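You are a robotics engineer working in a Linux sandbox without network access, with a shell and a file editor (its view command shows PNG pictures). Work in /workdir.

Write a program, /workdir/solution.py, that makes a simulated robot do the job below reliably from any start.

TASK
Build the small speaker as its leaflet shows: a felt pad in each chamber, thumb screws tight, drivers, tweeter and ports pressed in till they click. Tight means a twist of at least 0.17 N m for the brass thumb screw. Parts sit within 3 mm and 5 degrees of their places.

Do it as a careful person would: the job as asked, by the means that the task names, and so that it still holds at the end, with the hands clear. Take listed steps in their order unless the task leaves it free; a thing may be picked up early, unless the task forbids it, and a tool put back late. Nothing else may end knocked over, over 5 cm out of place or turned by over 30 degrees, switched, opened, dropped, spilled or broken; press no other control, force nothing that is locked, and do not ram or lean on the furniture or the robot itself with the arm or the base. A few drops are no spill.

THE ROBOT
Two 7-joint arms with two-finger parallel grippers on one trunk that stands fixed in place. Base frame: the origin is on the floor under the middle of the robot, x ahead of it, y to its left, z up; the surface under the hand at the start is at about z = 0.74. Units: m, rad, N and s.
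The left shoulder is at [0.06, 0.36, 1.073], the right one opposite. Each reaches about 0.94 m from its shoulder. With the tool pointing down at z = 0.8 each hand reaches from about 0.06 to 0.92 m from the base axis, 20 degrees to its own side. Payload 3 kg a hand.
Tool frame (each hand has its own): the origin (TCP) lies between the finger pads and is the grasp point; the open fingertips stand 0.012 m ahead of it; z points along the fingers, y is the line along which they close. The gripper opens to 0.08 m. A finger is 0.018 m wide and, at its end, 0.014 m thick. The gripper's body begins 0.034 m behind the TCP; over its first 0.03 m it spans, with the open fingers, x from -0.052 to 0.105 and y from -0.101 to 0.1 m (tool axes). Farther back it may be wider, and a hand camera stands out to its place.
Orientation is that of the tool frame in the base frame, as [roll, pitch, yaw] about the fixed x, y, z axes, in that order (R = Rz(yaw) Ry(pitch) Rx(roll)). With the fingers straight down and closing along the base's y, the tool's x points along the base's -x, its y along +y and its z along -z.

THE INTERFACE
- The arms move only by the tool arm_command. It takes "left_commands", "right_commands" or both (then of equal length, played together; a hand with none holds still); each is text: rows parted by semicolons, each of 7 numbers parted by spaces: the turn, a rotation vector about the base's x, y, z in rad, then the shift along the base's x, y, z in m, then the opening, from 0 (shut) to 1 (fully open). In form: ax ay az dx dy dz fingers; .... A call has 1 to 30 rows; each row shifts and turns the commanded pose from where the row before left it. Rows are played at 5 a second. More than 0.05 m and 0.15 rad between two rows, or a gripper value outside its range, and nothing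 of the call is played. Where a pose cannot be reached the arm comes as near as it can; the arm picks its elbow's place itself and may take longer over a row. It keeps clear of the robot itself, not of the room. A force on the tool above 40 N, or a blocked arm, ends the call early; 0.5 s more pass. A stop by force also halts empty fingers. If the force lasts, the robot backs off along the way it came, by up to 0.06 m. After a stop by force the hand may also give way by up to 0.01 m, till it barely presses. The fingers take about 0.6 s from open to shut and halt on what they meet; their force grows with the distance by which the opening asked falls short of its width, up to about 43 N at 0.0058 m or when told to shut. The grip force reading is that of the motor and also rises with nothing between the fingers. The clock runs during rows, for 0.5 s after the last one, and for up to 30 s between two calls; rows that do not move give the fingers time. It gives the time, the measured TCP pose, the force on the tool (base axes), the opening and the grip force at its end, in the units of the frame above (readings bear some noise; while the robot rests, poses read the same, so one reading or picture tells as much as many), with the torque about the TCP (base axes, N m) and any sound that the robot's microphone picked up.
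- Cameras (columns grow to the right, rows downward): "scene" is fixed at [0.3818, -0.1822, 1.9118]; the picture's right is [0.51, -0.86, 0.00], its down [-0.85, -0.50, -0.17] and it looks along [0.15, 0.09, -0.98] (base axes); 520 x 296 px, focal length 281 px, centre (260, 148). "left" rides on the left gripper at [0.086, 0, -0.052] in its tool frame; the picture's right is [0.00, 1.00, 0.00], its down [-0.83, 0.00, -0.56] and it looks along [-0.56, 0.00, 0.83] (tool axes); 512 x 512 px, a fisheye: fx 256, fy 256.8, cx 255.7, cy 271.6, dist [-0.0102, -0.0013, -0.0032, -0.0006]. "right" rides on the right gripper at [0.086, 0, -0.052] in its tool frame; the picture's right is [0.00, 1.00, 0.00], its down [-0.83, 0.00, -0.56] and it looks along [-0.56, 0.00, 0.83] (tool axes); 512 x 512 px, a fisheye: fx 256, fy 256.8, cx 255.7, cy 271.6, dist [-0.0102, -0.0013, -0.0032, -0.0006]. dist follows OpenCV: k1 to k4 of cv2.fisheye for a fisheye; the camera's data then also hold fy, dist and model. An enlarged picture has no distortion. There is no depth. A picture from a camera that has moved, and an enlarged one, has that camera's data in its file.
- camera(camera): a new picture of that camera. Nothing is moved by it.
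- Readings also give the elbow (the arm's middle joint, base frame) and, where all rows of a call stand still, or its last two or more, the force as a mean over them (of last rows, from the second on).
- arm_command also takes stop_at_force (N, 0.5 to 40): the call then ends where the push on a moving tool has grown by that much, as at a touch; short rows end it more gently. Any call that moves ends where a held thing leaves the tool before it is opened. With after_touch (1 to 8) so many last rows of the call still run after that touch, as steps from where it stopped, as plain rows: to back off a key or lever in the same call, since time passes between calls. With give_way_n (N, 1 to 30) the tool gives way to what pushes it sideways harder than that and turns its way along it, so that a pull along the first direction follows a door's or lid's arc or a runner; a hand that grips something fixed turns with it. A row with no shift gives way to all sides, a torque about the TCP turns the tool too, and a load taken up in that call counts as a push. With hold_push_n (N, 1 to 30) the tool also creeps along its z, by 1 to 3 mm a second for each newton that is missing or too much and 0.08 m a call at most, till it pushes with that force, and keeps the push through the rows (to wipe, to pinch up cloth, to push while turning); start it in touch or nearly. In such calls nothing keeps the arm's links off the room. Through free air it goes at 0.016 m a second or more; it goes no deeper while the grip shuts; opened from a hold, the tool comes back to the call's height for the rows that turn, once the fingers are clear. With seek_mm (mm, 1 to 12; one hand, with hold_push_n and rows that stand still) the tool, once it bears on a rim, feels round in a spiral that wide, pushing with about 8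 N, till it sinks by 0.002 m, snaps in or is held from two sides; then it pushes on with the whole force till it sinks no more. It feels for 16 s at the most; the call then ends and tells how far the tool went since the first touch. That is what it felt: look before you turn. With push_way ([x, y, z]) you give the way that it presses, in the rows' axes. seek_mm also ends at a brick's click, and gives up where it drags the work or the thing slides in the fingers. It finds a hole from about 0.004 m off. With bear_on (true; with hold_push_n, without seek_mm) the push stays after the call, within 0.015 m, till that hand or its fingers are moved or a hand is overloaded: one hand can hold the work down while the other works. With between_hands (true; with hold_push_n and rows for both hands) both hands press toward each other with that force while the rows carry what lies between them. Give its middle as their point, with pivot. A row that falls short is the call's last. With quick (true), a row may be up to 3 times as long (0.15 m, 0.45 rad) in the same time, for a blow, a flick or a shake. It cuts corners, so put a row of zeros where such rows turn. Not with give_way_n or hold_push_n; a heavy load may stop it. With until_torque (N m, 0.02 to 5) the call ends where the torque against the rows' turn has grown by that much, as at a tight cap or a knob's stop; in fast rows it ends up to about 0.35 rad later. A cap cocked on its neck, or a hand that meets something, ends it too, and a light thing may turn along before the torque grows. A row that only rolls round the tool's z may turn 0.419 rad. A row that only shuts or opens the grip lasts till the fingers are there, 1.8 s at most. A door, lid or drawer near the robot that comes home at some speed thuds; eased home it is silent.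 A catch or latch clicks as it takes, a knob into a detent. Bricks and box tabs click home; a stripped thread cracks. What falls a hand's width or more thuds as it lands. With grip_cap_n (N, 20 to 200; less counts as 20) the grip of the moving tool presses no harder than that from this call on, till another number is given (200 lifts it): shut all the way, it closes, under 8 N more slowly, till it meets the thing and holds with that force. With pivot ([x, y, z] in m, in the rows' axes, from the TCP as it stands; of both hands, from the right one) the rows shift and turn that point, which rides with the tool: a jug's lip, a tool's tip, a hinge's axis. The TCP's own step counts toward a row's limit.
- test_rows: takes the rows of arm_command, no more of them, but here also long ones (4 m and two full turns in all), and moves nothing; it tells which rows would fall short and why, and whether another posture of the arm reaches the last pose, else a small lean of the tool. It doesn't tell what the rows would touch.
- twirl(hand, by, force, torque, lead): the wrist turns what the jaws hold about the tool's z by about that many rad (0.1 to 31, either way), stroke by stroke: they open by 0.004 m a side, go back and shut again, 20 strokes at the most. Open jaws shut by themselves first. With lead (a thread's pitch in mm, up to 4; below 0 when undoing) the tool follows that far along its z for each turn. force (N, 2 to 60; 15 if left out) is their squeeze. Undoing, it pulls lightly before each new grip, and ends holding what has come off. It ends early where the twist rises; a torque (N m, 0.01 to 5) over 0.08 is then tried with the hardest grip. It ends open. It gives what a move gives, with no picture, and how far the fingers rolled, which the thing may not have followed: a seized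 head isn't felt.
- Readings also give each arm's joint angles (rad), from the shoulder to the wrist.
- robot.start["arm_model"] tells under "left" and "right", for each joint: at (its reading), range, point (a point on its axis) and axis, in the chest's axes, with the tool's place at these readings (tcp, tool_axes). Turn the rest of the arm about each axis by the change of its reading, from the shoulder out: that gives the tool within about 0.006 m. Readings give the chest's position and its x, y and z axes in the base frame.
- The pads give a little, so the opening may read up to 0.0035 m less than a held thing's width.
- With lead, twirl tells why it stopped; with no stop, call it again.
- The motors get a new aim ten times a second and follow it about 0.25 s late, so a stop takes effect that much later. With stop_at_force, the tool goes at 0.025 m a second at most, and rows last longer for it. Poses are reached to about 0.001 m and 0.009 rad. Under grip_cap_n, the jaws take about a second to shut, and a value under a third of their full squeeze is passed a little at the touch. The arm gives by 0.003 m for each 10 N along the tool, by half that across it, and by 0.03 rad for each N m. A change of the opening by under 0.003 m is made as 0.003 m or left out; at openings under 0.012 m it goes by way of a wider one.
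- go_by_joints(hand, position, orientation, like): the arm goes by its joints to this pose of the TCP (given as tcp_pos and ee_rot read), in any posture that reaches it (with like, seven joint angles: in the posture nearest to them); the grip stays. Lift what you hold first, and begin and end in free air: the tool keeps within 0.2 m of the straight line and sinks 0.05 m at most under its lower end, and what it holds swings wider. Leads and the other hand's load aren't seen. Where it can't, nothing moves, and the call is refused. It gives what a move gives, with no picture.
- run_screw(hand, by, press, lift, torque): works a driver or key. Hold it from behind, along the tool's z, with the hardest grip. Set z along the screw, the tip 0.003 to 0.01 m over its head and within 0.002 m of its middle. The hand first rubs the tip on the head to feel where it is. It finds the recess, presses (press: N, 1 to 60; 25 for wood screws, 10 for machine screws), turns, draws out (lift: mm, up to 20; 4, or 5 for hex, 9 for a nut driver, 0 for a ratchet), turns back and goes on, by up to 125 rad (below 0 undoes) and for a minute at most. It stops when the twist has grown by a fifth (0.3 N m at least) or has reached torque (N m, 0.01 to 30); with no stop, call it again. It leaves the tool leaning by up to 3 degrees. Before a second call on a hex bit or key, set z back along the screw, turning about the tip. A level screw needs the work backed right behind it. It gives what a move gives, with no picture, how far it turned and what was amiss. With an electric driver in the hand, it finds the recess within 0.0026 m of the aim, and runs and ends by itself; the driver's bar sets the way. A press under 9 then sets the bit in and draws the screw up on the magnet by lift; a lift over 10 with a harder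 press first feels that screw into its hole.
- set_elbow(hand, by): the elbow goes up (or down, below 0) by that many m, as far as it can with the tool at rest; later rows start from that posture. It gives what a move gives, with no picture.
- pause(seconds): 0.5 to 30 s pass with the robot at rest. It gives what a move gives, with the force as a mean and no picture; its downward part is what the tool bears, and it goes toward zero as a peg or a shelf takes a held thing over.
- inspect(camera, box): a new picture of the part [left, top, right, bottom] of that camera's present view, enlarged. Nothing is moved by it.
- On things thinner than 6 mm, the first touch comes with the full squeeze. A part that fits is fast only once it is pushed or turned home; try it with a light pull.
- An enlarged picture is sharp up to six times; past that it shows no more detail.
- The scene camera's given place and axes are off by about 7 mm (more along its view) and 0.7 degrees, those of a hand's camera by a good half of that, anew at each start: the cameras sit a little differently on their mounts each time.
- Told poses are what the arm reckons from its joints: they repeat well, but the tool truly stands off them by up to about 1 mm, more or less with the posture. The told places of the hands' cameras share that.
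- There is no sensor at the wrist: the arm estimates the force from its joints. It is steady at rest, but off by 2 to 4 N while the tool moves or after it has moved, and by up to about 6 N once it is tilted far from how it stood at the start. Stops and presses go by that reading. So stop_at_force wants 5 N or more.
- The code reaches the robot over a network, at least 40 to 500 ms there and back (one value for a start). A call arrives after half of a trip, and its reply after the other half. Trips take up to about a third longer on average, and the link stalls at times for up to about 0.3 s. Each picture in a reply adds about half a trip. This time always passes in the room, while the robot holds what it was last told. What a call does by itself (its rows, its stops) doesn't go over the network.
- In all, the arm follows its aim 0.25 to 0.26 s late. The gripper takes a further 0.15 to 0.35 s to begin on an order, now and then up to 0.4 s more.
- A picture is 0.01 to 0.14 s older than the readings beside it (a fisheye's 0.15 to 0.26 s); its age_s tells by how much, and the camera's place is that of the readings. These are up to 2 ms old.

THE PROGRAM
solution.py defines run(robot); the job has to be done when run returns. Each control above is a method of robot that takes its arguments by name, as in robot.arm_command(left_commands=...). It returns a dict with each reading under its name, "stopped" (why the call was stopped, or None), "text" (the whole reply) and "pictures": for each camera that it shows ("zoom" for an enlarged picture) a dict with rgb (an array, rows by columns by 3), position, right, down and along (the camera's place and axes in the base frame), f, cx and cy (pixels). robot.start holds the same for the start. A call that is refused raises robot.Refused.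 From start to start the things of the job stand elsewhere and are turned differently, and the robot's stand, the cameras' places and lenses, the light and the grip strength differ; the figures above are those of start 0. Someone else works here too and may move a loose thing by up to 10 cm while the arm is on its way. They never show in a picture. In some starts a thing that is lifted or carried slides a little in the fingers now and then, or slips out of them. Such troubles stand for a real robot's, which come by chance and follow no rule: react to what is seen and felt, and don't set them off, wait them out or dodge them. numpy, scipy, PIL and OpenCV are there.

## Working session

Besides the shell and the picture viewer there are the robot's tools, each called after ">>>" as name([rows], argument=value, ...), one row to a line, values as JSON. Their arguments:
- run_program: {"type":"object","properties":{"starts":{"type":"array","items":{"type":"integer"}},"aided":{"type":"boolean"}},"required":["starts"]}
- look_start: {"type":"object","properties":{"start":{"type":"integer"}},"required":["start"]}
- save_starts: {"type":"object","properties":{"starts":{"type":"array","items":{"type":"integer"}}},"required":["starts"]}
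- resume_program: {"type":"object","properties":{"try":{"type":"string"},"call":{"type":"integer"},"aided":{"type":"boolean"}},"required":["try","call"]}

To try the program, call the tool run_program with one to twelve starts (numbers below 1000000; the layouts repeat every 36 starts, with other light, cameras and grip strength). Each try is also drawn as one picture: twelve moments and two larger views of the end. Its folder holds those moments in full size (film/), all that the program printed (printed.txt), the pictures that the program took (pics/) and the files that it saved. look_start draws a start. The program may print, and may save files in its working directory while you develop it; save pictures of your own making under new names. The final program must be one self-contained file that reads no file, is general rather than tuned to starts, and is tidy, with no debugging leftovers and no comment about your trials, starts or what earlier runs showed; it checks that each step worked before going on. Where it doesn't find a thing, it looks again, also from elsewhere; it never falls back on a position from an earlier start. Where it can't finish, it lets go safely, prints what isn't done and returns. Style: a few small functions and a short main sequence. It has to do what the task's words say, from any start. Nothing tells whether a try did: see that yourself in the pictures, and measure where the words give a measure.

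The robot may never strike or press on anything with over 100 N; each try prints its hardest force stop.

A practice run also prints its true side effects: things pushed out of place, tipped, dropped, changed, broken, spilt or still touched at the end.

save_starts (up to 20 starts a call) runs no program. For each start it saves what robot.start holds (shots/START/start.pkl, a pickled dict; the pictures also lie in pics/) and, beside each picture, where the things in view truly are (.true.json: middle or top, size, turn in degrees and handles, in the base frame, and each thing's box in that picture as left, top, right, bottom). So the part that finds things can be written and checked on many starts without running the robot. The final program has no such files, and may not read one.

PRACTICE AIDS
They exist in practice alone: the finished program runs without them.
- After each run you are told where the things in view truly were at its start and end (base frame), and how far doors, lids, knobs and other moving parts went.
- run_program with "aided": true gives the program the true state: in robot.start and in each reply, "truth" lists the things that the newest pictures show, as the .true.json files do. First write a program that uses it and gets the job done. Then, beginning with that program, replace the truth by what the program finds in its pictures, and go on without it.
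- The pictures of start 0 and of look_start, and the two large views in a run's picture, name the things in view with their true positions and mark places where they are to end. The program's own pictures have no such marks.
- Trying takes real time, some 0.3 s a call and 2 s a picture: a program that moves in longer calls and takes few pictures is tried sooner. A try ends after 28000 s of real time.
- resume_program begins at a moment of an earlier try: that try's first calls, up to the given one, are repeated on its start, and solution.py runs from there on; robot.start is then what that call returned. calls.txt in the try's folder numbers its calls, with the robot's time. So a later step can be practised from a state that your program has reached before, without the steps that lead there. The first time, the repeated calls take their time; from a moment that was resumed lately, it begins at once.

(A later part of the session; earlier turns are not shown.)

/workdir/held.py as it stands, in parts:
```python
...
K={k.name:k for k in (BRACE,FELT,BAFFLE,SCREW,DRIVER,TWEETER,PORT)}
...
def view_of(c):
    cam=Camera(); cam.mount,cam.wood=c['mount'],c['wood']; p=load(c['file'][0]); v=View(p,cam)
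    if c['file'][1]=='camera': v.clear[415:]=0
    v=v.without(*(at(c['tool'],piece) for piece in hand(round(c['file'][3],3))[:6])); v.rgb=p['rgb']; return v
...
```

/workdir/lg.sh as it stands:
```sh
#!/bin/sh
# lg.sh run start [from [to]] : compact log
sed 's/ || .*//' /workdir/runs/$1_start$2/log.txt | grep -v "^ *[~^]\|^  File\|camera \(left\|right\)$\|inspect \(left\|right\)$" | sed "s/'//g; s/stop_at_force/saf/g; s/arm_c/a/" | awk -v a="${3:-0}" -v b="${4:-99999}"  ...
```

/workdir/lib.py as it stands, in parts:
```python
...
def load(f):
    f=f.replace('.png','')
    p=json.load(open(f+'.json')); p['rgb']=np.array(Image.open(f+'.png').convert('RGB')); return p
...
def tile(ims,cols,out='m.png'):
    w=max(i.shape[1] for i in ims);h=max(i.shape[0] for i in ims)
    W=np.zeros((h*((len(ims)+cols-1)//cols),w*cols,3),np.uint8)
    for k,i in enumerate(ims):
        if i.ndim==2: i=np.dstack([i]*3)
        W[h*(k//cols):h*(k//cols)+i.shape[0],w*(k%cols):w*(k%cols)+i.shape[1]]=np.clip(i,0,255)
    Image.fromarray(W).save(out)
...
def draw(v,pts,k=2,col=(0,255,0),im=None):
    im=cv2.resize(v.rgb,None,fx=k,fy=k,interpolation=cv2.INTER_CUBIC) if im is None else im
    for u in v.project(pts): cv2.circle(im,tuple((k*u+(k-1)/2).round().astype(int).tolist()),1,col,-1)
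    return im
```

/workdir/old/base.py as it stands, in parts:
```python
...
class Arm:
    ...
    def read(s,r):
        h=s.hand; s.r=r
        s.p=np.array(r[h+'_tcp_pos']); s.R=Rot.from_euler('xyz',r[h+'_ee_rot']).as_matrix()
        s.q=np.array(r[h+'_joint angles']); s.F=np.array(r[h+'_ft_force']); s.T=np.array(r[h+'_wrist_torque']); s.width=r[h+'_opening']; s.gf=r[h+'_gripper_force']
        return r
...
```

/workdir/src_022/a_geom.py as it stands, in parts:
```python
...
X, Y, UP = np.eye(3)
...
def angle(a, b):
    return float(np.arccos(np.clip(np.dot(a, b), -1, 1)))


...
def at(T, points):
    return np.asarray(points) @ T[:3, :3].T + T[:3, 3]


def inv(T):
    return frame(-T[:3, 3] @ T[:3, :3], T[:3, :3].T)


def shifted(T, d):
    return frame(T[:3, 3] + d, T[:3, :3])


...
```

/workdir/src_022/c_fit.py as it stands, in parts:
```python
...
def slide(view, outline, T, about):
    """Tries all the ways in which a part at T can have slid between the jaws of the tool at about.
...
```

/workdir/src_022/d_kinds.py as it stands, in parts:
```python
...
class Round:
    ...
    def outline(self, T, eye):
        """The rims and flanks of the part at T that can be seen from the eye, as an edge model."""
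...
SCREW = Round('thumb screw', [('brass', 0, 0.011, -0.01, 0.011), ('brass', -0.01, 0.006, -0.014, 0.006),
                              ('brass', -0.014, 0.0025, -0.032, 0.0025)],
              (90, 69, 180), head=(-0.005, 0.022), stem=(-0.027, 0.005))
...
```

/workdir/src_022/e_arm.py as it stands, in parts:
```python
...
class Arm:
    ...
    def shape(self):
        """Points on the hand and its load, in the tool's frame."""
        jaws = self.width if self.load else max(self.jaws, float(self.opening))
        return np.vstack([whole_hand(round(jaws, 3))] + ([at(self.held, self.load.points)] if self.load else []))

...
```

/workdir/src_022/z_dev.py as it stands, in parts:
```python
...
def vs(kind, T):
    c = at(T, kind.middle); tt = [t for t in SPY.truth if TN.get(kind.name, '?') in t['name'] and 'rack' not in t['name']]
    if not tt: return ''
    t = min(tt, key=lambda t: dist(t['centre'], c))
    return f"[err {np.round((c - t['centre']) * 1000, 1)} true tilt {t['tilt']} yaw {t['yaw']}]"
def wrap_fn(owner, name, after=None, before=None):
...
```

```bash
cd /workdir && W=230 ./lg.sh 022 0 236 322 | grep -v "^> check_load\|^> free_h\|^> insert" | sed 's/true tilt/tt/'
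```

```text
  #236 a30 t751.2 R p[0.4324,-0.0545,0.8334] F[1.1,-2.5,0.3] w0.003 q7 -1.798  
  #237 a9 t753.6 R p[0.4205,0.0045,0.8484] F[1.5,-2.4,1.0] w0.003 q7 -2.485  
  fit check_load thumb screw merit 0.58 moved [-0.7 -0.  -0. ] turned [-0. -0.  0.] [err [-0.2 -0.7  0.9] tt 32 yaw -95.0]
  fit check_load thumb screw merit 0.58 moved [0.8 5.6 4.6] turned [-1.1 -0.   0. ] [err [1.2 0.2 1.6] tt 32 yaw -95.0]
  fit check_load thumb screw merit 0.60 moved [-0.4 -4.1 -3.8] turned [-0. -0.  0.] [err [ 0.  -0.4  1.2] tt 32 yaw -95.0]
  fit check_load thumb screw merit 0.66 moved [-1.1  4.   7.8] turned [-0. -0.  0.] [err [-0.7  7.5  4.3] tt 32 yaw -95.0]
< check_load 0s True held [-0.0353  0.0001 -0.0007] z [-0.967 -0.003 -0.256] [err [-0.7  7.5  4.3] tt 32 yaw -95.0]
  #239 a28 t760.7 L p[0.4216,0.0729,0.9176] F[-0.4,0.2,0.2] w0.0415 q7 -2.262  
  #240 a3 t761.9 L p[0.4211,0.0453,0.8879] F[-0.1,-0.7,1.7] w0.0415 q7 -2.347  
  #241 a8 t764.1 L p[0.4213,0.0324,0.8733] F[-0.1,0.5,1.8] w0.0415 q7 -2.396 {saf: 8} 
  #242 a1 t764.8 R p[0.4203,0.0043,0.8485] F[0.9,-0.5,1.5] w0.003 q7 -2.485  
  #243 a2 t766.2 L p[0.4211,0.0319,0.8732] F[-1.9,2.0,1.8] w0.0198 q7 -2.395  
< grasp 0s held [-0.001  -0.0008  0.0016] z [-0.174 -0.002 -0.985]
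  #244 a2 t767.4 R p[0.4204,0.0048,0.8484] F[0.9,-0.8,1.9] w0.025 q7 -2.485  
  #245 a3 t768.5 R p[0.4206,-0.0499,0.8637] F[1.5,-0.3,0.9] w0.025 q7 -2.443  
  #246 a3 t769.7 R p[0.4206,-0.0775,0.893] F[1.7,-0.6,0.5] w0.025 q7 -2.349  
  #247 a28 t776.0 R p[0.3203,-0.3987,1.2994] F[0.3,-0.8,-0.8] w0.025 q7 -0.494  
  #248 a30 t782.8 L p[0.6021,0.1381,0.8933] F[-1.1,1.3,0.4] w0.0203 q7 1.522  
  #249 a3 t783.9 L p[0.6021,0.1382,0.8931] F[-1.2,1.4,0.7] w0.0203 q7 1.531  
  fit sight baffle merit 1.00 moved [-1.2  0.6  0.8] turned [-0.1  0.   0.3] [err [1.2 0.6 0.8] tt 0 yaw 88.0]
< sight 0s True [0.6382 0.0076 0.8408] yaw 88.4 tilt 0 [err [1.2 0.6 0.8] tt 0 yaw 88.0]
  fit check_load thumb screw merit 0.81 moved [ 0.3  1.3 -3.7] turned [-5.6  3.5  0. ] [err [-3.3 -5.4  4.1] tt 1 yaw 51.0]
  fit check_load thumb screw merit 0.83 moved [-2.7 -3.1 -4.8] turned [-7.5  4.7  0. ] [err [-3.4 -5.3  4.1] tt 1 yaw 51.0]
  fit check_load thumb screw merit 0.87 moved [ 2.2  3.6 -0.7] turned [ 1.9 -1.2 -0. ] [err [ 0.6 -0.1  1.1] tt 1 yaw 51.0]
< check_load 0s True held [-0.0016 -0.0004  0.0054] z [-0.287 -0.002 -0.958] [err [-3.3 -5.4  4.1] tt 1 yaw 51.0]
  #252 a2 t786.0 L p[0.5992,0.1368,0.8823] F[-0.3,1.6,2.7] w0.0203 q7 1.681  
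  #253 a8 t787.1 L p[0.5992,0.1366,0.8803] F[-0.1,1.9,3.6] w0.0203 q7 1.684 {saf: 8} [stopped in row 3 (left hand): TOUCH]
  #254 a2 t797.8 L p[0.5976,0.1317,0.8729] F[1.7,1.8,0.7] w0.0203 q7 1.712 {hold_push_n: 8,seek_mm: 4,push_way: [0,0,-1]} [the left tool went since the first touch: [-0.0017,-0.0047,-0.0074],stopped in row 2 (left hand): it sank a
  #255 a5 t799.4 L p[0.5979,0.13,0.8641] F[-0.3,-0.8,5.4] w0.0203 q7 1.719 {saf: 8} 
  #256 a2 t801.0 L p[0.598,0.1303,0.8642] F[1.1,0.4,1.6] w0.0323 q7 1.717  
> finished [0.131 0.041 0.019]
  #257 a8 t803.2 L p[0.6008,0.141,0.9093] F[0.0,2.6,0.5] w0.0703 q7 1.356  
  fit sight baffle merit 0.95 moved [0.4 0.3 0.1] turned [-0.1  0.1  0. ] [err [1.6 0.9 0.1] tt 0 yaw 88.0]
< sight 0s True [0.6386 0.0079 0.8401] yaw 88.4 tilt 0 [err [1.6 0.9 0.1] tt 0 yaw 88.0]
  fit hover thumb screw merit 0.87 moved [ 5.6 -0.9 -0. ] turned [0. 0. 0.] [err [-3.2 -8.9 -5.1] tt 68 yaw 14.0]
  #260 a3 t805.4 L p[0.6006,0.1409,0.959] F[-0.3,0.3,1.3] w0.0703 q7 1.377  
< finished 0s False
> fetch ===== thumb screw (3 to go) after call 260
  #261 a14 t808.9 L p[0.585,0.1339,0.9884] F[0.4,-1.2,1.6] w0.0703 q7 0.389  
  #262 a2 t809.9 L p[0.5861,0.1323,0.9918] F[0.1,0.2,0.8] w0.0703 q7 0.393  
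  #264 a10 t813.1 L p[0.6966,0.2027,0.9913] F[0.6,1.1,1.2] w0.0703 q7 0.194  
  #266 a11 t816.5 L p[0.6956,0.0625,0.9919] F[0.1,0.8,0.8] w0.0703 q7 0.405  
< search 1s thumb screw 0.68 [0.606 0.135 0.854] t69 | 0.00 [0.439 0.294 0.778] t90 | 0.00 [0.453 0.33  0.781] t69 | -0.12 [0.492 0.361 0.756] t90 | -0.71 [0.517 0.294 0.781] t69
< locate 2s [0.606  0.1349 0.854 ] yaw -91.1 tilt 69 [err [2.6 0.3 0.2] tt 68 yaw 14.0]
< plan 0s left final True w 0.022 lean 49 cam 56
  #268 a28 t825.7 L p[0.5905,0.102,0.8929] F[0.7,1.5,1.3] w0.0423 q7 -0.895  
  fit pick thumb screw merit 0.89 moved [-0.6 -1.7  0. ] turned [-0.2 -0.3 -1. ] [err [ 2.3 -1.6  0.2] tt 68 yaw 14.0]
  #270 a2 t827.1 L p[0.5972,0.117,0.8767] F[0.3,2.1,0.8] w0.0423 q7 -0.885  
  #271 a10 t829.6 L p[0.6054,0.1343,0.8606] F[0.6,0.7,-0.3] w0.0423 q7 -0.873 {saf: 8} 
  #272 a2 t831.2 L p[0.6053,0.135,0.8605] F[0.7,1.2,-0.2] w0.0205 q7 -0.873  
< grasp 0s held [-0.0059  0.0015  0.003 ] z [-0.339  0.001 -0.941]
  #273 a2 t832.2 L p[0.6053,0.1348,0.8901] F[0.8,1.4,0.9] w0.0205 q7 -0.911  
  #274 a23 t837.6 L p[0.6714,-0.1163,0.893] F[1.0,1.4,1.0] w0.0205 q7 -0.457  
  fit sight baffle merit 0.99 moved [-0.2 -0.5  0.5] turned [ 0.  0. -0.] [err [1.4 0.4 0.5] tt 0 yaw 88.0]
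< sight 0s True [0.6384 0.0074 0.8405] yaw 88.4 tilt 0 [err [1.4 0.4 0.5] tt 0 yaw 88.0]
  fit check_load thumb screw merit 0.74 moved [ 1.7 -1.2 -0.5] turned [9.8 5.2 0. ] [err [ 0.9  3.2 -0. ] tt 1 yaw 101.0]
  fit check_load thumb screw merit 0.77 moved [ 4.7 -7.2  1.1] turned [9.8 5.2 0. ] [err [ 1.3  2.2 -0.4] tt 1 yaw 101.0]
  fit check_load thumb screw merit 0.80 moved [ 1.3 -1.7 -4.3] turned [7.8 4.1 0. ] [err [ 3.5 -2.9 -2. ] tt 1 yaw 101.0]
  fit check_load thumb screw merit 0.85 moved [ 3.3 -5.5  2.8] turned [10.8  5.7  0. ] [err [ 3.4 -2.7 -2.4] tt 1 yaw 101.0]
< check_load 0s True held [-0.0128  0.0018  0.0086] z [-0.53   0.001 -0.848] [err [ 3.4 -2.7 -2.4] tt 1 yaw 101.0]
  #277 a3 t839.7 L p[0.6666,-0.1097,0.8783] F[0.5,0.8,1.0] w0.0205 q7 -0.588  
  #278 a6 t841.4 L p[0.667,-0.11,0.8712] F[-0.1,1.4,2.3] w0.0205 q7 -0.592 {saf: 8} [stopped in row 6 (left hand): TOUCH]
  #279 a2 t842.6 L p[0.667,-0.11,0.8712] F[-0.2,1.2,2.2] w0.0325 q7 -0.592  
> finished [-0.131 -0.041  0.019]
  #280 a30 t849.3 L p[0.3681,0.3724,1.2701] F[1.5,1.8,-0.3] w0.0325 q7 -0.298  
  #281 a5 t850.9 L p[0.3199,0.3993,1.2998] F[-0.3,0.4,1.4] w0.0325 q7 -0.307  
  #282 a2 t852.9 R p[0.3203,-0.3984,1.2995] F[1.0,-1.3,-0.6] w0.0703 q7 -0.492  
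> change_posture right [-0.728 -0.909  0.281  2.19   0.234  1.838 -0.492]
  #283 a2 t853.9 R p[0.3203,-0.3984,1.2995] F[1.0,-1.4,-0.6] w0.0703 q7 -0.492  
  #284 go_by t855.5 R p[0.3204,-0.4003,1.3001] F[0.3,-1.5,-0.5] w0.0703 q7 -0.204  
  #285 a30 t862.1 R p[0.6426,-0.1838,0.969] F[0.6,-1.6,0.6] w0.0703 q7 0.393  
  #286 a8 t864.2 R p[0.6751,-0.1246,0.9127] F[0.3,-1.3,-0.6] w0.0703 q7 0.527  
  fit sight baffle merit 0.98 moved [-1.3 -0.5  0.6] turned [0.1 0.1 0.1] [err [ 0.1 -0.1  0.6] tt 0 yaw 88.0]
< sight 0s True [0.6371 0.0069 0.8406] yaw 88.6 tilt 0 [err [ 0.1 -0.1  0.6] tt 0 yaw 88.0]
  fit hover thumb screw merit 0.83 moved [-12.1  24.3   0.1] turned [ 0. -0. -0.] [err [-4.3  9.2 -4.7] tt 67 yaw 78.0]
  #289 a3 t866.3 R p[0.6754,-0.125,0.9625] F[0.2,-1.5,-2.1] w0.0703 q7 0.503  
< finished 1s False
> fetch ===== thumb screw (3 to go) after call 289
  #290 a7 t868.5 R p[0.6617,-0.1232,1.0038] F[1.3,-1.4,-0.6] w0.0703 q7 0.49  
  #292 a10 t871.9 R p[0.7717,-0.0525,1.0033] F[-0.4,-1.0,-1.7] w0.0703 q7 0.51  
  #294 a11 t875.3 R p[0.7713,-0.193,1.0035] F[0.4,-1.0,-0.7] w0.0703 q7 0.356  
< search 3s thumb screw 0.75 [ 0.661 -0.097  0.855] t69 | 0.75 [ 0.562 -0.214  0.751] t90 | 0.00 [0.822 0.033 0.773] t90 | 0.00 [0.822 0.01  0.773] t90 | -0.54 [0.771 0.007 0.776] t0 | -0.63 [0.757 0.009 0.776] t69
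< locate 4s [ 0.6614 -0.0973  0.8545] yaw 91.0 tilt 69 [err [ 0.8 -0.8  0.8] tt 67 yaw 78.0]
< plan 0s right final True w 0.022 lean 49 cam -56
  #296 a28 t886.1 R p[0.6473,-0.0619,0.8931] F[-1.0,1.8,-0.8] w0.0423 q7 -0.906  
  fit pick thumb screw merit 0.91 moved [-1.   1.4  0. ] turned [ 0.2 -0.3  1. ] [err [0.  0.7 0.8] tt 67 yaw 78.0]
  #298 a2 t887.6 R p[0.6532,-0.0787,0.8769] F[-0.3,1.1,-1.6] w0.0423 q7 -0.885  
  #299 a10 t890.1 R p[0.6617,-0.0951,0.8607] F[-0.9,1.9,-0.4] w0.0423 q7 -0.88 {saf: 8} 
  #300 a2 t891.5 R p[0.6617,-0.095,0.861] F[-1.0,1.9,-0.1] w0.0205 q7 -0.88  
< grasp 0s held [-0.0049  0.0011  0.0045] z [-0.342 -0.002 -0.94 ]
  #301 a2 t892.5 R p[0.6613,-0.0954,0.8903] F[-0.2,0.9,-1.6] w0.0205 q7 -0.911  
  #302 a30 t899.3 R p[0.6697,-0.1195,0.8951] F[-0.5,0.2,-1.7] w0.0205 q7 1.693  
  #303 a3 t900.4 R p[0.6697,-0.1195,0.895] F[-0.6,0.3,-1.7] w0.0205 q7 1.693  
  fit sight baffle merit 0.97 moved [-0.4 -0.   0.2] turned [ 0.1  0.  -0.1] [err [-0.2 -0.1  0.2] tt 0 yaw 88.0]
< sight 0s True [0.6368 0.0069 0.8402] yaw 88.5 tilt 0 [err [-0.2 -0.1  0.2] tt 0 yaw 88.0]
  fit check_load thumb screw merit 0.71 moved [-1.  -0.3 -0.9] turned [ 6.4  6.1 -0. ] [err [-2.   2.3  0.7] tt 1 yaw -74.0]
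  fit check_load thumb screw merit 0.77 moved [-0.2 -0.5 -5.2] turned [ 3.2  3.1 -0. ] [err [ 3.5 -2.9 -1.6] tt 1 yaw -74.0]
  fit check_load thumb screw merit 0.77 moved [ 0.8 -2.   3.3] turned [ 5.6  5.3 -0. ] [err [ 1.4 -1.1 -0.7] tt 1 yaw -74.0]
  fit check_load thumb screw merit 0.84 moved [ 5.  -6.4 -5.4] turned [16.  15.3 -0.1] [err [ 3.9 -3.8 -2.5] tt 1 yaw -74.0]
< check_load 0s True held [-0.0114  0.0003  0.0113] z [-0.51  -0.002 -0.86 ] [err [ 3.9 -3.8 -2.5] tt 1 yaw -74.0]
  #306 a3 t902.6 R p[0.6632,-0.1123,0.8805] F[-0.3,0.3,-1.6] w0.0205 q7 1.932  
  #307 a8 t904.2 R p[0.6628,-0.1113,0.8741] F[1.0,0.1,-0.3] w0.0205 q7 1.941 {saf: 8} [stopped in row 5 (right hand): TOUCH]
  #308 a2 t908.9 R p[0.664,-0.1153,0.8618] F[0.3,0.4,1.3] w0.0203 q7 1.969 {hold_push_n: 8,seek_mm: 4,push_way: [0,0,-1]} [the right tool went since the first touch: [0.0007,-0.0039,-0.0121],stopped in row 2 (right hand): it sank 
  #309 a2 t910.1 R p[0.6639,-0.1153,0.8617] F[-0.6,-0.1,-0.1] w0.0323 q7 1.969  
> finished [-0.131 -0.041  0.019]
  #310 a10 t912.8 R p[0.6749,-0.1252,0.911] F[-0.3,-1.6,-1.6] w0.0703 q7 1.306  
  fit sight baffle merit 0.93 moved [ 0.3 -0.4  0.2] turned [ 0.   0.1 -0.1] [err [ 0.  -0.5  0.2] tt 0 yaw 88.0]
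< sight 0s True [0.637  0.0065 0.8402] yaw 88.4 tilt 0 [err [ 0.  -0.5  0.2] tt 0 yaw 88.0]
  fit hover thumb screw merit 0.93 moved [-2.2  2.3  0. ] turned [0. 0. 0.] [err [0.2 0.7 0.1] tt 13 yaw -82.0]
  #313 a3 t914.9 R p[0.6725,-0.1235,0.8811] F[0.3,-1.5,-0.2] w0.0343 q7 1.323  
  #314 a8 t917.0 R p[0.6723,-0.123,0.86] F[-0.4,-1.1,1.3] w0.0343 q7 1.33 {saf: 8} 
  #315 twirl t982.8 R p[0.6735,-0.1245,0.8623] F[0.9,-1.4,0.1] w0.0325 q7 2.054 {by: 31,force: 60,torque: 0.22,lead: 0.8} [fingers rolled: 16.755,strokes: 6]
  #316 twirl t1046.7 R p[0.6731,-0.1255,0.8628] F[0.4,-1.3,-0.7] w0.0325 q7 2.066 {by: 31,force: 60,torque: 0.22,lead: 0.8} [fingers rolled: 15.708,strokes: 6]
  #317 twirl t1110.4 R p[0.6736,-0.125,0.8639] F[0.8,-0.8,-0.2] w0.0325 q7 2.077 {by: 31,force: 60,torque: 0.22,lead: 0.8} [fingers rolled: 15.708,strokes: 6]
  #318 twirl t1174.4 R p[0.6736,-0.1257,0.8662] F[-0.2,-1.5,0.1] w0.0333 q7 2.086 {by: 31,force: 60,torque: 0.22,lead: 0.8} [fingers rolled: 15.708,strokes: 6]
  #319 twirl t1239.0 R p[0.6737,-0.1257,0.8668] F[1.3,-1.7,-0.3] w0.032 q7 2.086 {by: 31,force: 60,torque: 0.22,lead: 0.8} [fingers rolled: 15.708,strokes: 6]
  #320 a3 t1240.2 R p[0.6726,-0.1264,0.9163] F[1.2,-1.7,-0.5] w0.035 q7 2.075  
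< finished 0s False
> fetch ===== thumb screw (3 to go) after call 320
  #321 a20 t1245.2 R p[0.6611,-0.1268,0.9894] F[0.0,-1.4,-1.1] w0.035 q7 0.342  
```

```bash
cd /workdir && cat held.py t41.py t42.py && python3 t42.py 22/0/238 22/0/251 22/0/276 22/0/305
```

```text
from lib import *
K={k.name:k for k in (BRACE,FELT,BAFFLE,SCREW,DRIVER,TWEETER,PORT)}
TN={'felt pad':'felt','thumb screw':'brass thumb screw','driver':'cone driver','tweeter':'dome tweeter','port':'port tube','brace':'window brace','baffle':'small baffle'}
def cases(run,start):
    r=Run(run,start); out=[]; held=None; ctx=''; call=0; kind=None
    for l in r.log:
        if m:=re.match(r'  #(\d+) (inspect|camera)',l): call=int(m[1])
        if l.startswith('> hand_over'): ctx='H'
        if l.startswith('> insert'): ctx='I'
        if m:=re.match(r'  fit check_load (.*?) merit',l): kind=K[m[1]]; got=True
        if l.startswith('> check_load'): got=False
        if l.startswith('< check_load') and got: out.append(dict(run=run,start=start,call=call,kind=kind.name,ctx=ctx,held=held))
        if m:=re.match(r'< (grasp|check_load) .*held \[(.*?)\] z \[(.*?)\]',l):
            p,z=(np.array(m[i].split(),float) for i in (2,3)); held=(p,z)
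    for c in out:
        r.at(c['call']); v=r.view(c['call']); kind=K[c['kind']]; p,z=c['held']; z=unit(z)
        x=unit(np.cross(Y,z)); c['held']=frame(p,np.c_[x,np.cross(z,x),z])
        tt=[t for t in r.truth(c['call']) if TN[kind.name] in t['name'] and 'rack' not in t['name']]
        t=min(tt,key=lambda t:dist(t['centre'],v.tool[:3,3])); c['truth']=at(inv(v.tool),t['centre']); c['tilt']=t['tilt']
        c['file']=r.files[c['call']]; c['tool']=v.tool; c['mount']=v.camera.mount; c['wood']=v.camera.wood; c['cabinet']=r.bench.cabinet
    return out
def view_of(c):
    cam=Camera(); cam.mount,cam.wood=c['mount'],c['wood']; p=load(c['file'][0]); v=View(p,cam)
    if c['file'][1]=='camera': v.clear[415:]=0
    v=v.without(*(at(c['tool'],piece) for piece in hand(round(c['file'][3],3))[:6])); v.rgb=p['rgb']; return v
if __name__=='__main__':
    C=[]
    for d in sorted(glob.glob('runs/019_start*')+glob.glob('runs/02*_start*')):
        try: C+=cases(int(d[5:8]),int(d.split('start')[1]))
        except Exception as e: print(d,repr(e))
    pickle.dump(C,open('held.pkl','wb'))
    for c in C:
        k=K[c['kind']]
        if isinstance(k,Round): print(c['run'],c['start'],c['call'],k.name[:6],c['ctx'],'prior err',((at(c['held'],k.middle)-c['truth'])*1000).round(1),'tilt %.0f true %d'%(np.degrees(angle((c['tool']@c['held'])[:3,2],UP)),c['tilt']))
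import glob,re,numpy as np,collections,pickle
rows=collections.defaultdict(list)
for d in sorted(glob.glob('runs/01[5-9]_start*')+glob.glob('runs/02*_start*')):
    try: L=open(d+'/log.txt').read().split('\n')
    except: continue
    fits=[];ctx='';call=0;held=None
    for l in L:
        if m:=re.match(r'  #(\d+) inspect|  #(\d+) camera',l): call=int(m[1] or m[2])
        if l.startswith('> hand_over'): ctx='H'
        if l.startswith('> insert'): ctx='I'
        if l.startswith('> check_load'): fits=[]
        if m:=re.match(r'  fit check_load (.*?) merit ([-\d.]+) moved \[(.*?)\] turned \[(.*?)\] \[err \[(.*?)\] true tilt (\d+)',l):
            fits.append((m[1],float(m[2]),np.linalg.norm(np.array(m[3].split(),float)),np.linalg.norm(np.array(m[4].split(),float)),np.linalg.norm(np.array(m[5].split(),float))))
        if l.startswith('< check_load') and fits:
            m=re.search(r'err \[(.*?)\]',l); e=np.linalg.norm(np.array(m[1].split(),float)) if m else -1
            f=max(fits,key=lambda f:f[1]+0.06*(f is fits[0]))
            rows[f[0],ctx].append((d[5:].replace('_start','/'),call,f[1],f[2],f[3],e,'True' in l))
if __name__=='__main__':
  for k,v in rows.items():
    good=[r for r in v if r[5]<3.2 and r[3]<5]
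    print(k,len(v),'ok merits',sorted(round(r[2],2) for r in good)[:8],'max',max([r[2] for r in good],default=0))
    for r in v:
        if r not in good: print('    ',r[0],r[1],'m %.2f mv %.0f tn %.0f err %.1f %s'%r[2:])
from lib import *
import sys
def mont(items,cols=6,sz=260):
    ims=[];R={}
    for it in items:
        a,b,c=map(int,it.split('/')); r=R.setdefault((a,b),None) or R.__setitem__((a,b),Run(a,b)) or R[a,b]
        p=load(r.files[c][0]); im=cv2.resize(p['rgb'],(sz,sz),interpolation=cv2.INTER_AREA); cv2.putText(im,it,(3,15),0,0.5,(255,0,0),2); ims.append(im)
    tile(ims,cols)
if __name__=='__main__': mont(sys.argv[1:])
```

View /workdir/m.png

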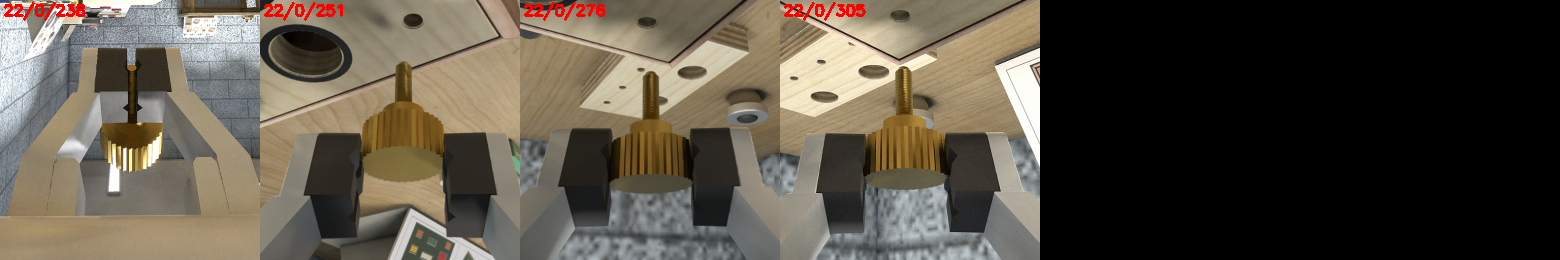

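```bash
cd /workdir && python3 - <<'EOF'
s=open('held.py').read()
s=s.replace("""        if m:=re.match(r'  fit check_load (.*?) merit',l): kind=K[m[1]]; got=True
""","""        if m:=re.match(r'> fetch ===== (.*?) \\(',l): kind=K[m[1]]
        if l.startswith(('  fit check_load','< slide')): got=True
""").replace("        if isinstance(k,Round): print(","        if 0: print(")
open('held.py','w').write(s)
EOF
time python3 held.py; cat > t56.py <<'EOF'
from held import *
C=[c for c in pickle.load(open('held.pkl','rb')) if c['kind']=='thumb screw']
print(len(C))
k=SCREW
def err(c,T): return (at(inv(c['tool'])@T,k.middle)-c['truth'])*1000, np.degrees(angle(T[:3,2],UP))-c['tilt']
for c in C:
    v=view_of(c); T=c['tool']@c['held']
    e0,t0=err(c,T); T1,m=slide(v,k.outline,T,c['tool']); e1,t1=err(c,T1)
    if max(np.linalg.norm(e0),np.linalg.norm(e1))>2.5 or max(abs(t0),abs(t1))>5 or m<0.55: print(c['run'],c['start'],c['call'],c['ctx'],'prior',e0.round(1),round(t0),'slide',e1.round(1),round(t1),round(m,2),flush=True)
EOF
time python3 t56.py
```

```text
128
19 12 85 H prior [-1.6 -0.2 -0.4] 0 slide [-14.   -0.1  -8. ] -3 0.24
19 12 197 H prior [-0.8  1.1 -0.6] 0 slide [-5.2 -0.1 -5.4] 24 0.32
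19 12 241 H prior [-0.4 -0.1 -0.2] 0 slide [-0.6 -1.5 -4.3] -24 0.17
19 12 254 I prior [-0.6  0.7  0.5] 0 slide [-3.6  1.1  0.5] 0 0.68
19 12 292 H prior [-0.7  0.5 -0.2] 0 slide [-8.9  1.1  3.5] -12 0.37
19 3 190 H prior [ 0.2  0.3 -0.2] 0 slide [ 4.2 -1.1 -5.2] 0 0.51
19 5 92 H prior [-1.3  2.5 -0.1] 1 slide [-9.8  2.1  4.3] -8 0.35
19 5 105 I prior [-1.8 -0.9 -1.1] 0 slide [-3.8 -0.5  0.9] 0 0.48
19 5 186 H prior [-1.3  0.3  0.5] 0 slide [-10.8   2.3   4.9] -9 0.38
19 5 199 I prior [-0.4  1.  -1.3] 0 slide [-5.4 -0.7  1.7] 0 0.62
19 5 227 H prior [-0.2  2.8 -0.3] 1 slide [6.8 1.5 4.9] 40 0.37
19 5 240 I prior [ 0.6 -2.   0.2] -1 slide [-18.5   0.6   7.5] 29 0.36
21 13 292 H prior [-1.   0.5 -4.8] -7 slide [-4.3  1.8 -3.2] -40 0.37
21 13 305 I prior [-4.8 -0.1 -2. ] -7 slide [-18.5  -0.7   0.1] 2 0.54
21 13 384 H prior [-0.6 -1.  -0.2] 0 slide [12.7  0.8 -3.9] -27 0.36
21 13 402 I prior [-1.2 -0.7 -0.3] -1 slide [-3.  -0.2  0.8] 5 0.62
21 13 458 H prior [-0.9 -0.2  0. ] 0 slide [ -9.8  -0.6 -11.4] 3 0.29
21 13 543 H prior [ 1.1 -1.3  1. ] -3 slide [ 5.4 -1.1  5.5] 0 0.31
21 13 556 I prior [ 0.5 -0.6  1.8] -3 slide [-4.5  0.4  1.8] 0 0.54
21 13 591 H prior [-1.5  1.9 -0.4] 0 slide [ 3.1  1.8 -7.9] 24 0.25
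21 6 253 H prior [-2.3  1.5  0.6] 0 slide [-3.7  0.4  2.8] -9 0.33
21 6 265 I prior [-0.6 -0.8 -1.9] -1 slide [-14.6   0.7   6.2] 26 0.4
21 6 272 I prior [-5.9  2.8  4.2] -20 slide [-13.6   1.3  -7. ] -8 0.35
21 6 279 I prior [-4.1  2.2  5.1] -3 slide [ 5.1 -1.1 -3.2] 3 0.31
21 6 286 I prior [-5.4  2.9  5.6] -4 slide [-7.3 -0.8  4.4] 1 0.28
21 6 337 H prior [ 1.1  0.4 -1. ] -5 slide [-1.9  0.7 -0. ] -5 0.41
21 6 353 I prior [ 0.1 -1.3  1.5] -5 slide [-2.8 -0.9  1.4] -2 0.77
21 6 408 H prior [-2.4  0.4 -0.4] 0 slide [-0.6  0.5 -1. ] -3 0.3
21 6 420 I prior [-0.5  0.2 -1.7] -1 slide [-1.5  1.   1.3] -1 0.43
21 6 453 H prior [0.5 0.3 0. ] 0 slide [-4.   0.8  0.9] -6 0.48
21 6 512 H prior [-1.7  0.8 -0.4] 0 slide [-12.1   0.3   4.8] -9 0.38
21 6 525 I prior [ 0.  -0.4 -1.5] -1 slide [-12.8   1.2  -2.5] 2 0.42
22 0 194 H prior [-1.6  0.5  0.1] 0 slide [ 2.4 -0.7 -1.9] 0 0.3
22 0 212 I prior [-0.4 -0.1 -2.3] -1 slide [-5.4 -0.4  0.7] -1 0.75
22 0 238 H prior [-0.2 -0.4 -1.2] 1 slide [-5.1 -0.4  1. ] -8 0.27
22 0 251 I prior [ 4.3 -0.6 -8.6] -1 slide [-2.7 -0.8  0.4] -1 0.65
22 0 276 I prior [ 1.   1.5 -0.5] -1 slide [-6.2  1.   9.3] 26 0.43
22 0 305 I prior [-0.4  1.  -1.4] -1 slide [ 1.6 -0.1 -2.4] -1 0.54
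22 0 335 I prior [-2.1 -2.7  1.5] -12 slide [-11.1  -1.7  -5.5] -12 0.43
22 0 367 I prior [-0.4  1.8 -0.3] -1 slide [-2.4  0.8 -0.3] -1 0.75
22 0 399 H prior [-1.6 -0.8  0.4] 0 slide [-7.  -1.2  3.3] -6 0.32
22 0 412 I prior [ 0.2  0.1 -2.1] 0 slide [-2.8 -0.9 -0.1] 0 0.73
22 0 466 H prior [ 0.3 -0.2 -0.4] 2 slide [ 0.3  0.1 -2.5] 26 0.29
22 0 485 I prior [-2.   0.4  0.5] -2 slide [ 5.   0.1 -7.5] 1 0.56
22 1 237 H prior [ 0.2 -0.5 -9.7] -59 slide [-3.8  1.2 -5.7] -59 0.41
22 1 269 H prior [-0.2 -0.5  0.3] 0 slide [ 0.8 -0.3 -2.7] 0 0.65
22 1 313 H prior [-0.1  0.3 -0.3] 1 slide [-10.6   0.3  -7. ] 19 0.33
22 1 368 H prior [-0.3 -0.5  0.2] 0 slide [-4.3 -0.6  2.2] 0 0.48
22 1 384 I prior [-2.3  0.3 -0.2] -1 slide [-3.3 -1.   1.8] -1 0.72
22 1 410 H prior [-1.1 -0.4  0.2] 0 slide [-0.4  0.3 -0.4] -3 0.3
22 1 423 I prior [-0.8  0.8 -2.6] -1 slide [-3.8 -0.7  1.4] -1 0.7
22 1 487 I prior [-4.4  0.7 -3.2] -1 slide [-9.7  1.5  0.8] 38 0.47
22 11 215 H prior [-0.9 -0.6 -0.1] 0 slide [-9.9  0.9 -2.4] 21 0.32
22 11 262 H prior [-1.6 -0.3  0.2] 1 slide [-10.2   1.2  -2.8] 22 0.23
22 11 275 I prior [ 1.4 -0.3 -2.1] -1 slide [-1.6 -1.5  1.9] -1 0.64
22 11 309 H prior [-1.5 -0.7 -0.4] 0 slide [-14.    0.8   5.8] -9 0.31
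22 11 327 I prior [-0.2  0.4 -2.8] 0 slide [-6.2  1.1  1.2] 0 0.71
22 11 361 H prior [-1.5 -0.3 -0.4] 0 slide [-13.    1.    5.9] -9 0.31
22 11 374 I prior [ 0.2  0.2 -2.6] 0 slide [-3.8 -1.   0.4] 0 0.76
22 12 206 H prior [-1.7  0.3 -0.1] 2 slide [ -6.   -0.3 -11.7] -1 0.27
22 12 226 I prior [-1.5 -0.  -1.1] -2 slide [-3.5 -1.1 -0.1] -2 0.7
22 12 253 H prior [-2.2 -2.  -0.3] 0 slide [-5.8 -0.1 -2.6] -21 0.32
22 12 297 H prior [-0.1 -0.8  0.1] -1 slide [-5.  -1.  -1.1] -29 0.21
22 12 315 I prior [-1.1  1.1  0.2] -1 slide [-3.1 -0.4  1.2] -1 0.7
22 12 348 H prior [-0.1  1.3 -0.3] 1 slide [-6.9  0.1 -4.3] 22 0.3
22 12 363 I prior [-2.  -0.5  0.7] -1 slide [-3.  -1.2  1.7] -1 0.8
22 12 370 I prior [-8.4 -1.2  3.9] -40 slide [-4.4 -1.   7.7] -31 0.47
22 12 395 I prior [-1.8  0.3 -1.1] -1 slide [-3.8 -1.   2.4] 8 0.63
22 12 402 I prior [-1.8 -0.7  5.3] -18 slide [-3.8 -0.6  2.2] -1 0.7
22 12 409 I prior [-7.7 -0.8  3.3] -17 slide [-4.4 -0.6  3.3] -11 0.56
22 12 416 I prior [-3.1 -1.5  2.5] -3 slide [-6.1 -1.   3.5] -3 0.58
22 12 439 H prior [-0.7  1.2 -0.7] -1 slide [-1.3  0.2 -7.8] -40 0.26
22 12 456 I prior [-2.8  0.1  0.1] 0 slide [-3.7  0.4  0. ] 3 0.75
22 12 488 I prior [-11.5   6.8  12.4] -90 slide [-18.8   6.5  12. ] -57 0.37
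22 12 511 I prior [-1.9  0.6  0.8] -2 slide [-1.  -2.  -4.2] 22 0.71
22 14 214 H prior [-2.   0.6 -0.2] 0 slide [ 3.9 -1.  -7.9] 18 0.13
22 15 231 H prior [-0.6 -1.5 -0.1] 0 slide [-6.  -0.6 -8.4] 9 0.15
22 15 244 I prior [-0.1 -0.3 -0.9] -1 slide [-13.   -0.2  -6.9] 2 0.27
22 15 274 H prior [-1.4  0.2 -0.8] 0 slide [ 0.3 -1.  13.5] 18 0.18
22 15 292 I prior [-2.   0.7 -0.9] 0 slide [-3.   1.5  1.1] 0 0.69
22 15 339 H prior [-0.5 -0.5 -0.2] 0 slide [-0.6  0.8  1.2] -3 0.2
22 15 352 I prior [-0.4  0.5 -0.8] -1 slide [-0.4  1.1 -0.8] -1 0.24
22 15 383 H prior [-0.5 -0.3 -0.9] 0 slide [-1.2  1.7 -3.6] -18 0.34
22 15 402 I prior [-0.2 -0.1 -0.1] -1 slide [ -4.9  -0.8 -12.2] 8 0.26
22 15 430 H prior [-1.6  0.6 -0. ] 0 slide [-11.8  -1.    3.4] -3 0.23
22 16 196 H prior [ 0.1 -1.6 -0. ] 0 slide [-9.8 -0.3 -2.3] 21 0.38
22 16 243 H prior [ 0.2 -2.5  0.3] 2 slide [-11.9   0.    7.3] -4 0.24
22 16 257 I prior [ 0.8  0.3 -0.4] -2 slide [-3.3  1.   1.6] 1 0.64
22 16 282 H prior [-0.8 -2.1  0.4] 0 slide [-10.7   0.2  -1.5] 18 0.44
22 16 327 H prior [-1.6 -1.2 -0.3] 0 slide [-9.  -0.  -2.2] 21 0.3
22 16 344 I prior [-0.8  0.6 -1.9] 0 slide [-4.8 -1.   1.1] 0 0.65
22 17 231 H prior [-2.3  0.6 -0. ] 0 slide [-0.5  0.2 -0.6] -3 0.34
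22 17 249 I prior [ 0.  -0.4 -2.4] 0 slide [-4.   1.1 -0.4] 0 0.76
22 17 296 H prior [-0.9  1.3 -0.2] 1 slide [8.7 1.3 5.6] -11 0.24
22 17 373 H prior [-0.3  1.   0.2] 0 slide [-2.4  1.3 -0.4] -3 0.27
22 17 393 I prior [ 1.2  0.3 -0.5] 0 slide [-2.8  1.   1.5] 0 0.75
22 17 418 H prior [-2.   1.   0.3] 0 slide [6.6 0.7 4.4] 36 0.33
22 17 432 I prior [ 0.1  0.4 -2. ] -1 slide [-5.9  1.2  1. ] -1 0.71
22 2 192 H prior [-2.   2.2  1. ] 0 slide [-2.1  1.4  1.4] -3 0.3
22 2 208 I prior [ 0.7 -2.1 -2.2] 0 slide [-4.3 -1.  -0.2] 0 0.69
22 2 239 H prior [-1.3 -1.6  0.6] 1 slide [-9.1 -0.1  2. ] -29 0.2
22 2 255 I prior [-0.1 -0.1 -1.9] -1 slide [-7.1 -0.4  2.1] -1 0.6
22 2 347 H prior [1.5 0.2 0.1] 0 slide [ 0.   1.7 -5.9] 24 0.25
22 2 364 I prior [-0.3 -0.2  0.8] -1 slide [-3.3  0.7  0.8] -1 0.81
22 2 395 H prior [-0.7  0.9  0. ] 0 slide [-1.5 -0.  -3.9] -18 0.29
22 4 198 H prior [-1.8 -0.  -0.4] 0 slide [ 1.9  0.8 -5.6] -6 0.19
22 4 211 I prior [ 1.1  0.5 -1.3] 0 slide [-1.9  1.2  1.7] 3 0.48
22 4 218 I prior [-5.4  1.5  4.5] -18 slide [-1.1  0.9  1.5] -9 0.46
22 4 225 I prior [-4.3  1.9  4.5] -1 slide [-11.3   1.3  10.5] -1 0.43
22 4 413 H prior [-2.2 -2.  -1.1] 2 slide [-11.9  -0.1  -8.3] 17 0.16
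22 9 273 I prior [-4.2 -1.2 -2.3] -4 slide [-1.4 -0.7  1.7] -1 0.63
22 9 393 H prior [-1.3 -0.6  0.1] 0 slide [-1.5  0.7  0.5] -3 0.29
22 9 406 I prior [-0.2  0.4 -1.3] 0 slide [-6.   0.8  2.5] 9 0.46
real	0m28.436s
user	0m27.519s
sys	0m0.484s

real	2m26.973s
user	2m27.871s
sys	0m11.908s
```

```bash
cd /workdir && cat > t57.py <<'EOF'
from held import *
C={(c['run'],c['start'],c['call']):c for c in pickle.load(open('held.pkl','rb'))}
k=SCREW; ims=[]
for a in sys.argv[1:]:
    c=C[tuple(map(int,a.split('/')))]; v=view_of(c); T=c['tool']@c['held']; T=shifted(T,at(c['tool'],c['truth'])-at(T,k.middle))
    n=v.rgb.shape[0]; f=480/n; im=draw(v,k.outline(T,v.eye)[:,:3],k=f); cv2.putText(im,a+' %d'%n,(3,15),0,0.5,(255,0,0),2); ims.append(im)
tile(ims,4)
EOF
python3 t57.py 22/0/212 22/0/276 22/2/364 22/15/244 22/0/194 22/1/269 22/11/309 22/15/231
```

```text
(no output)
```

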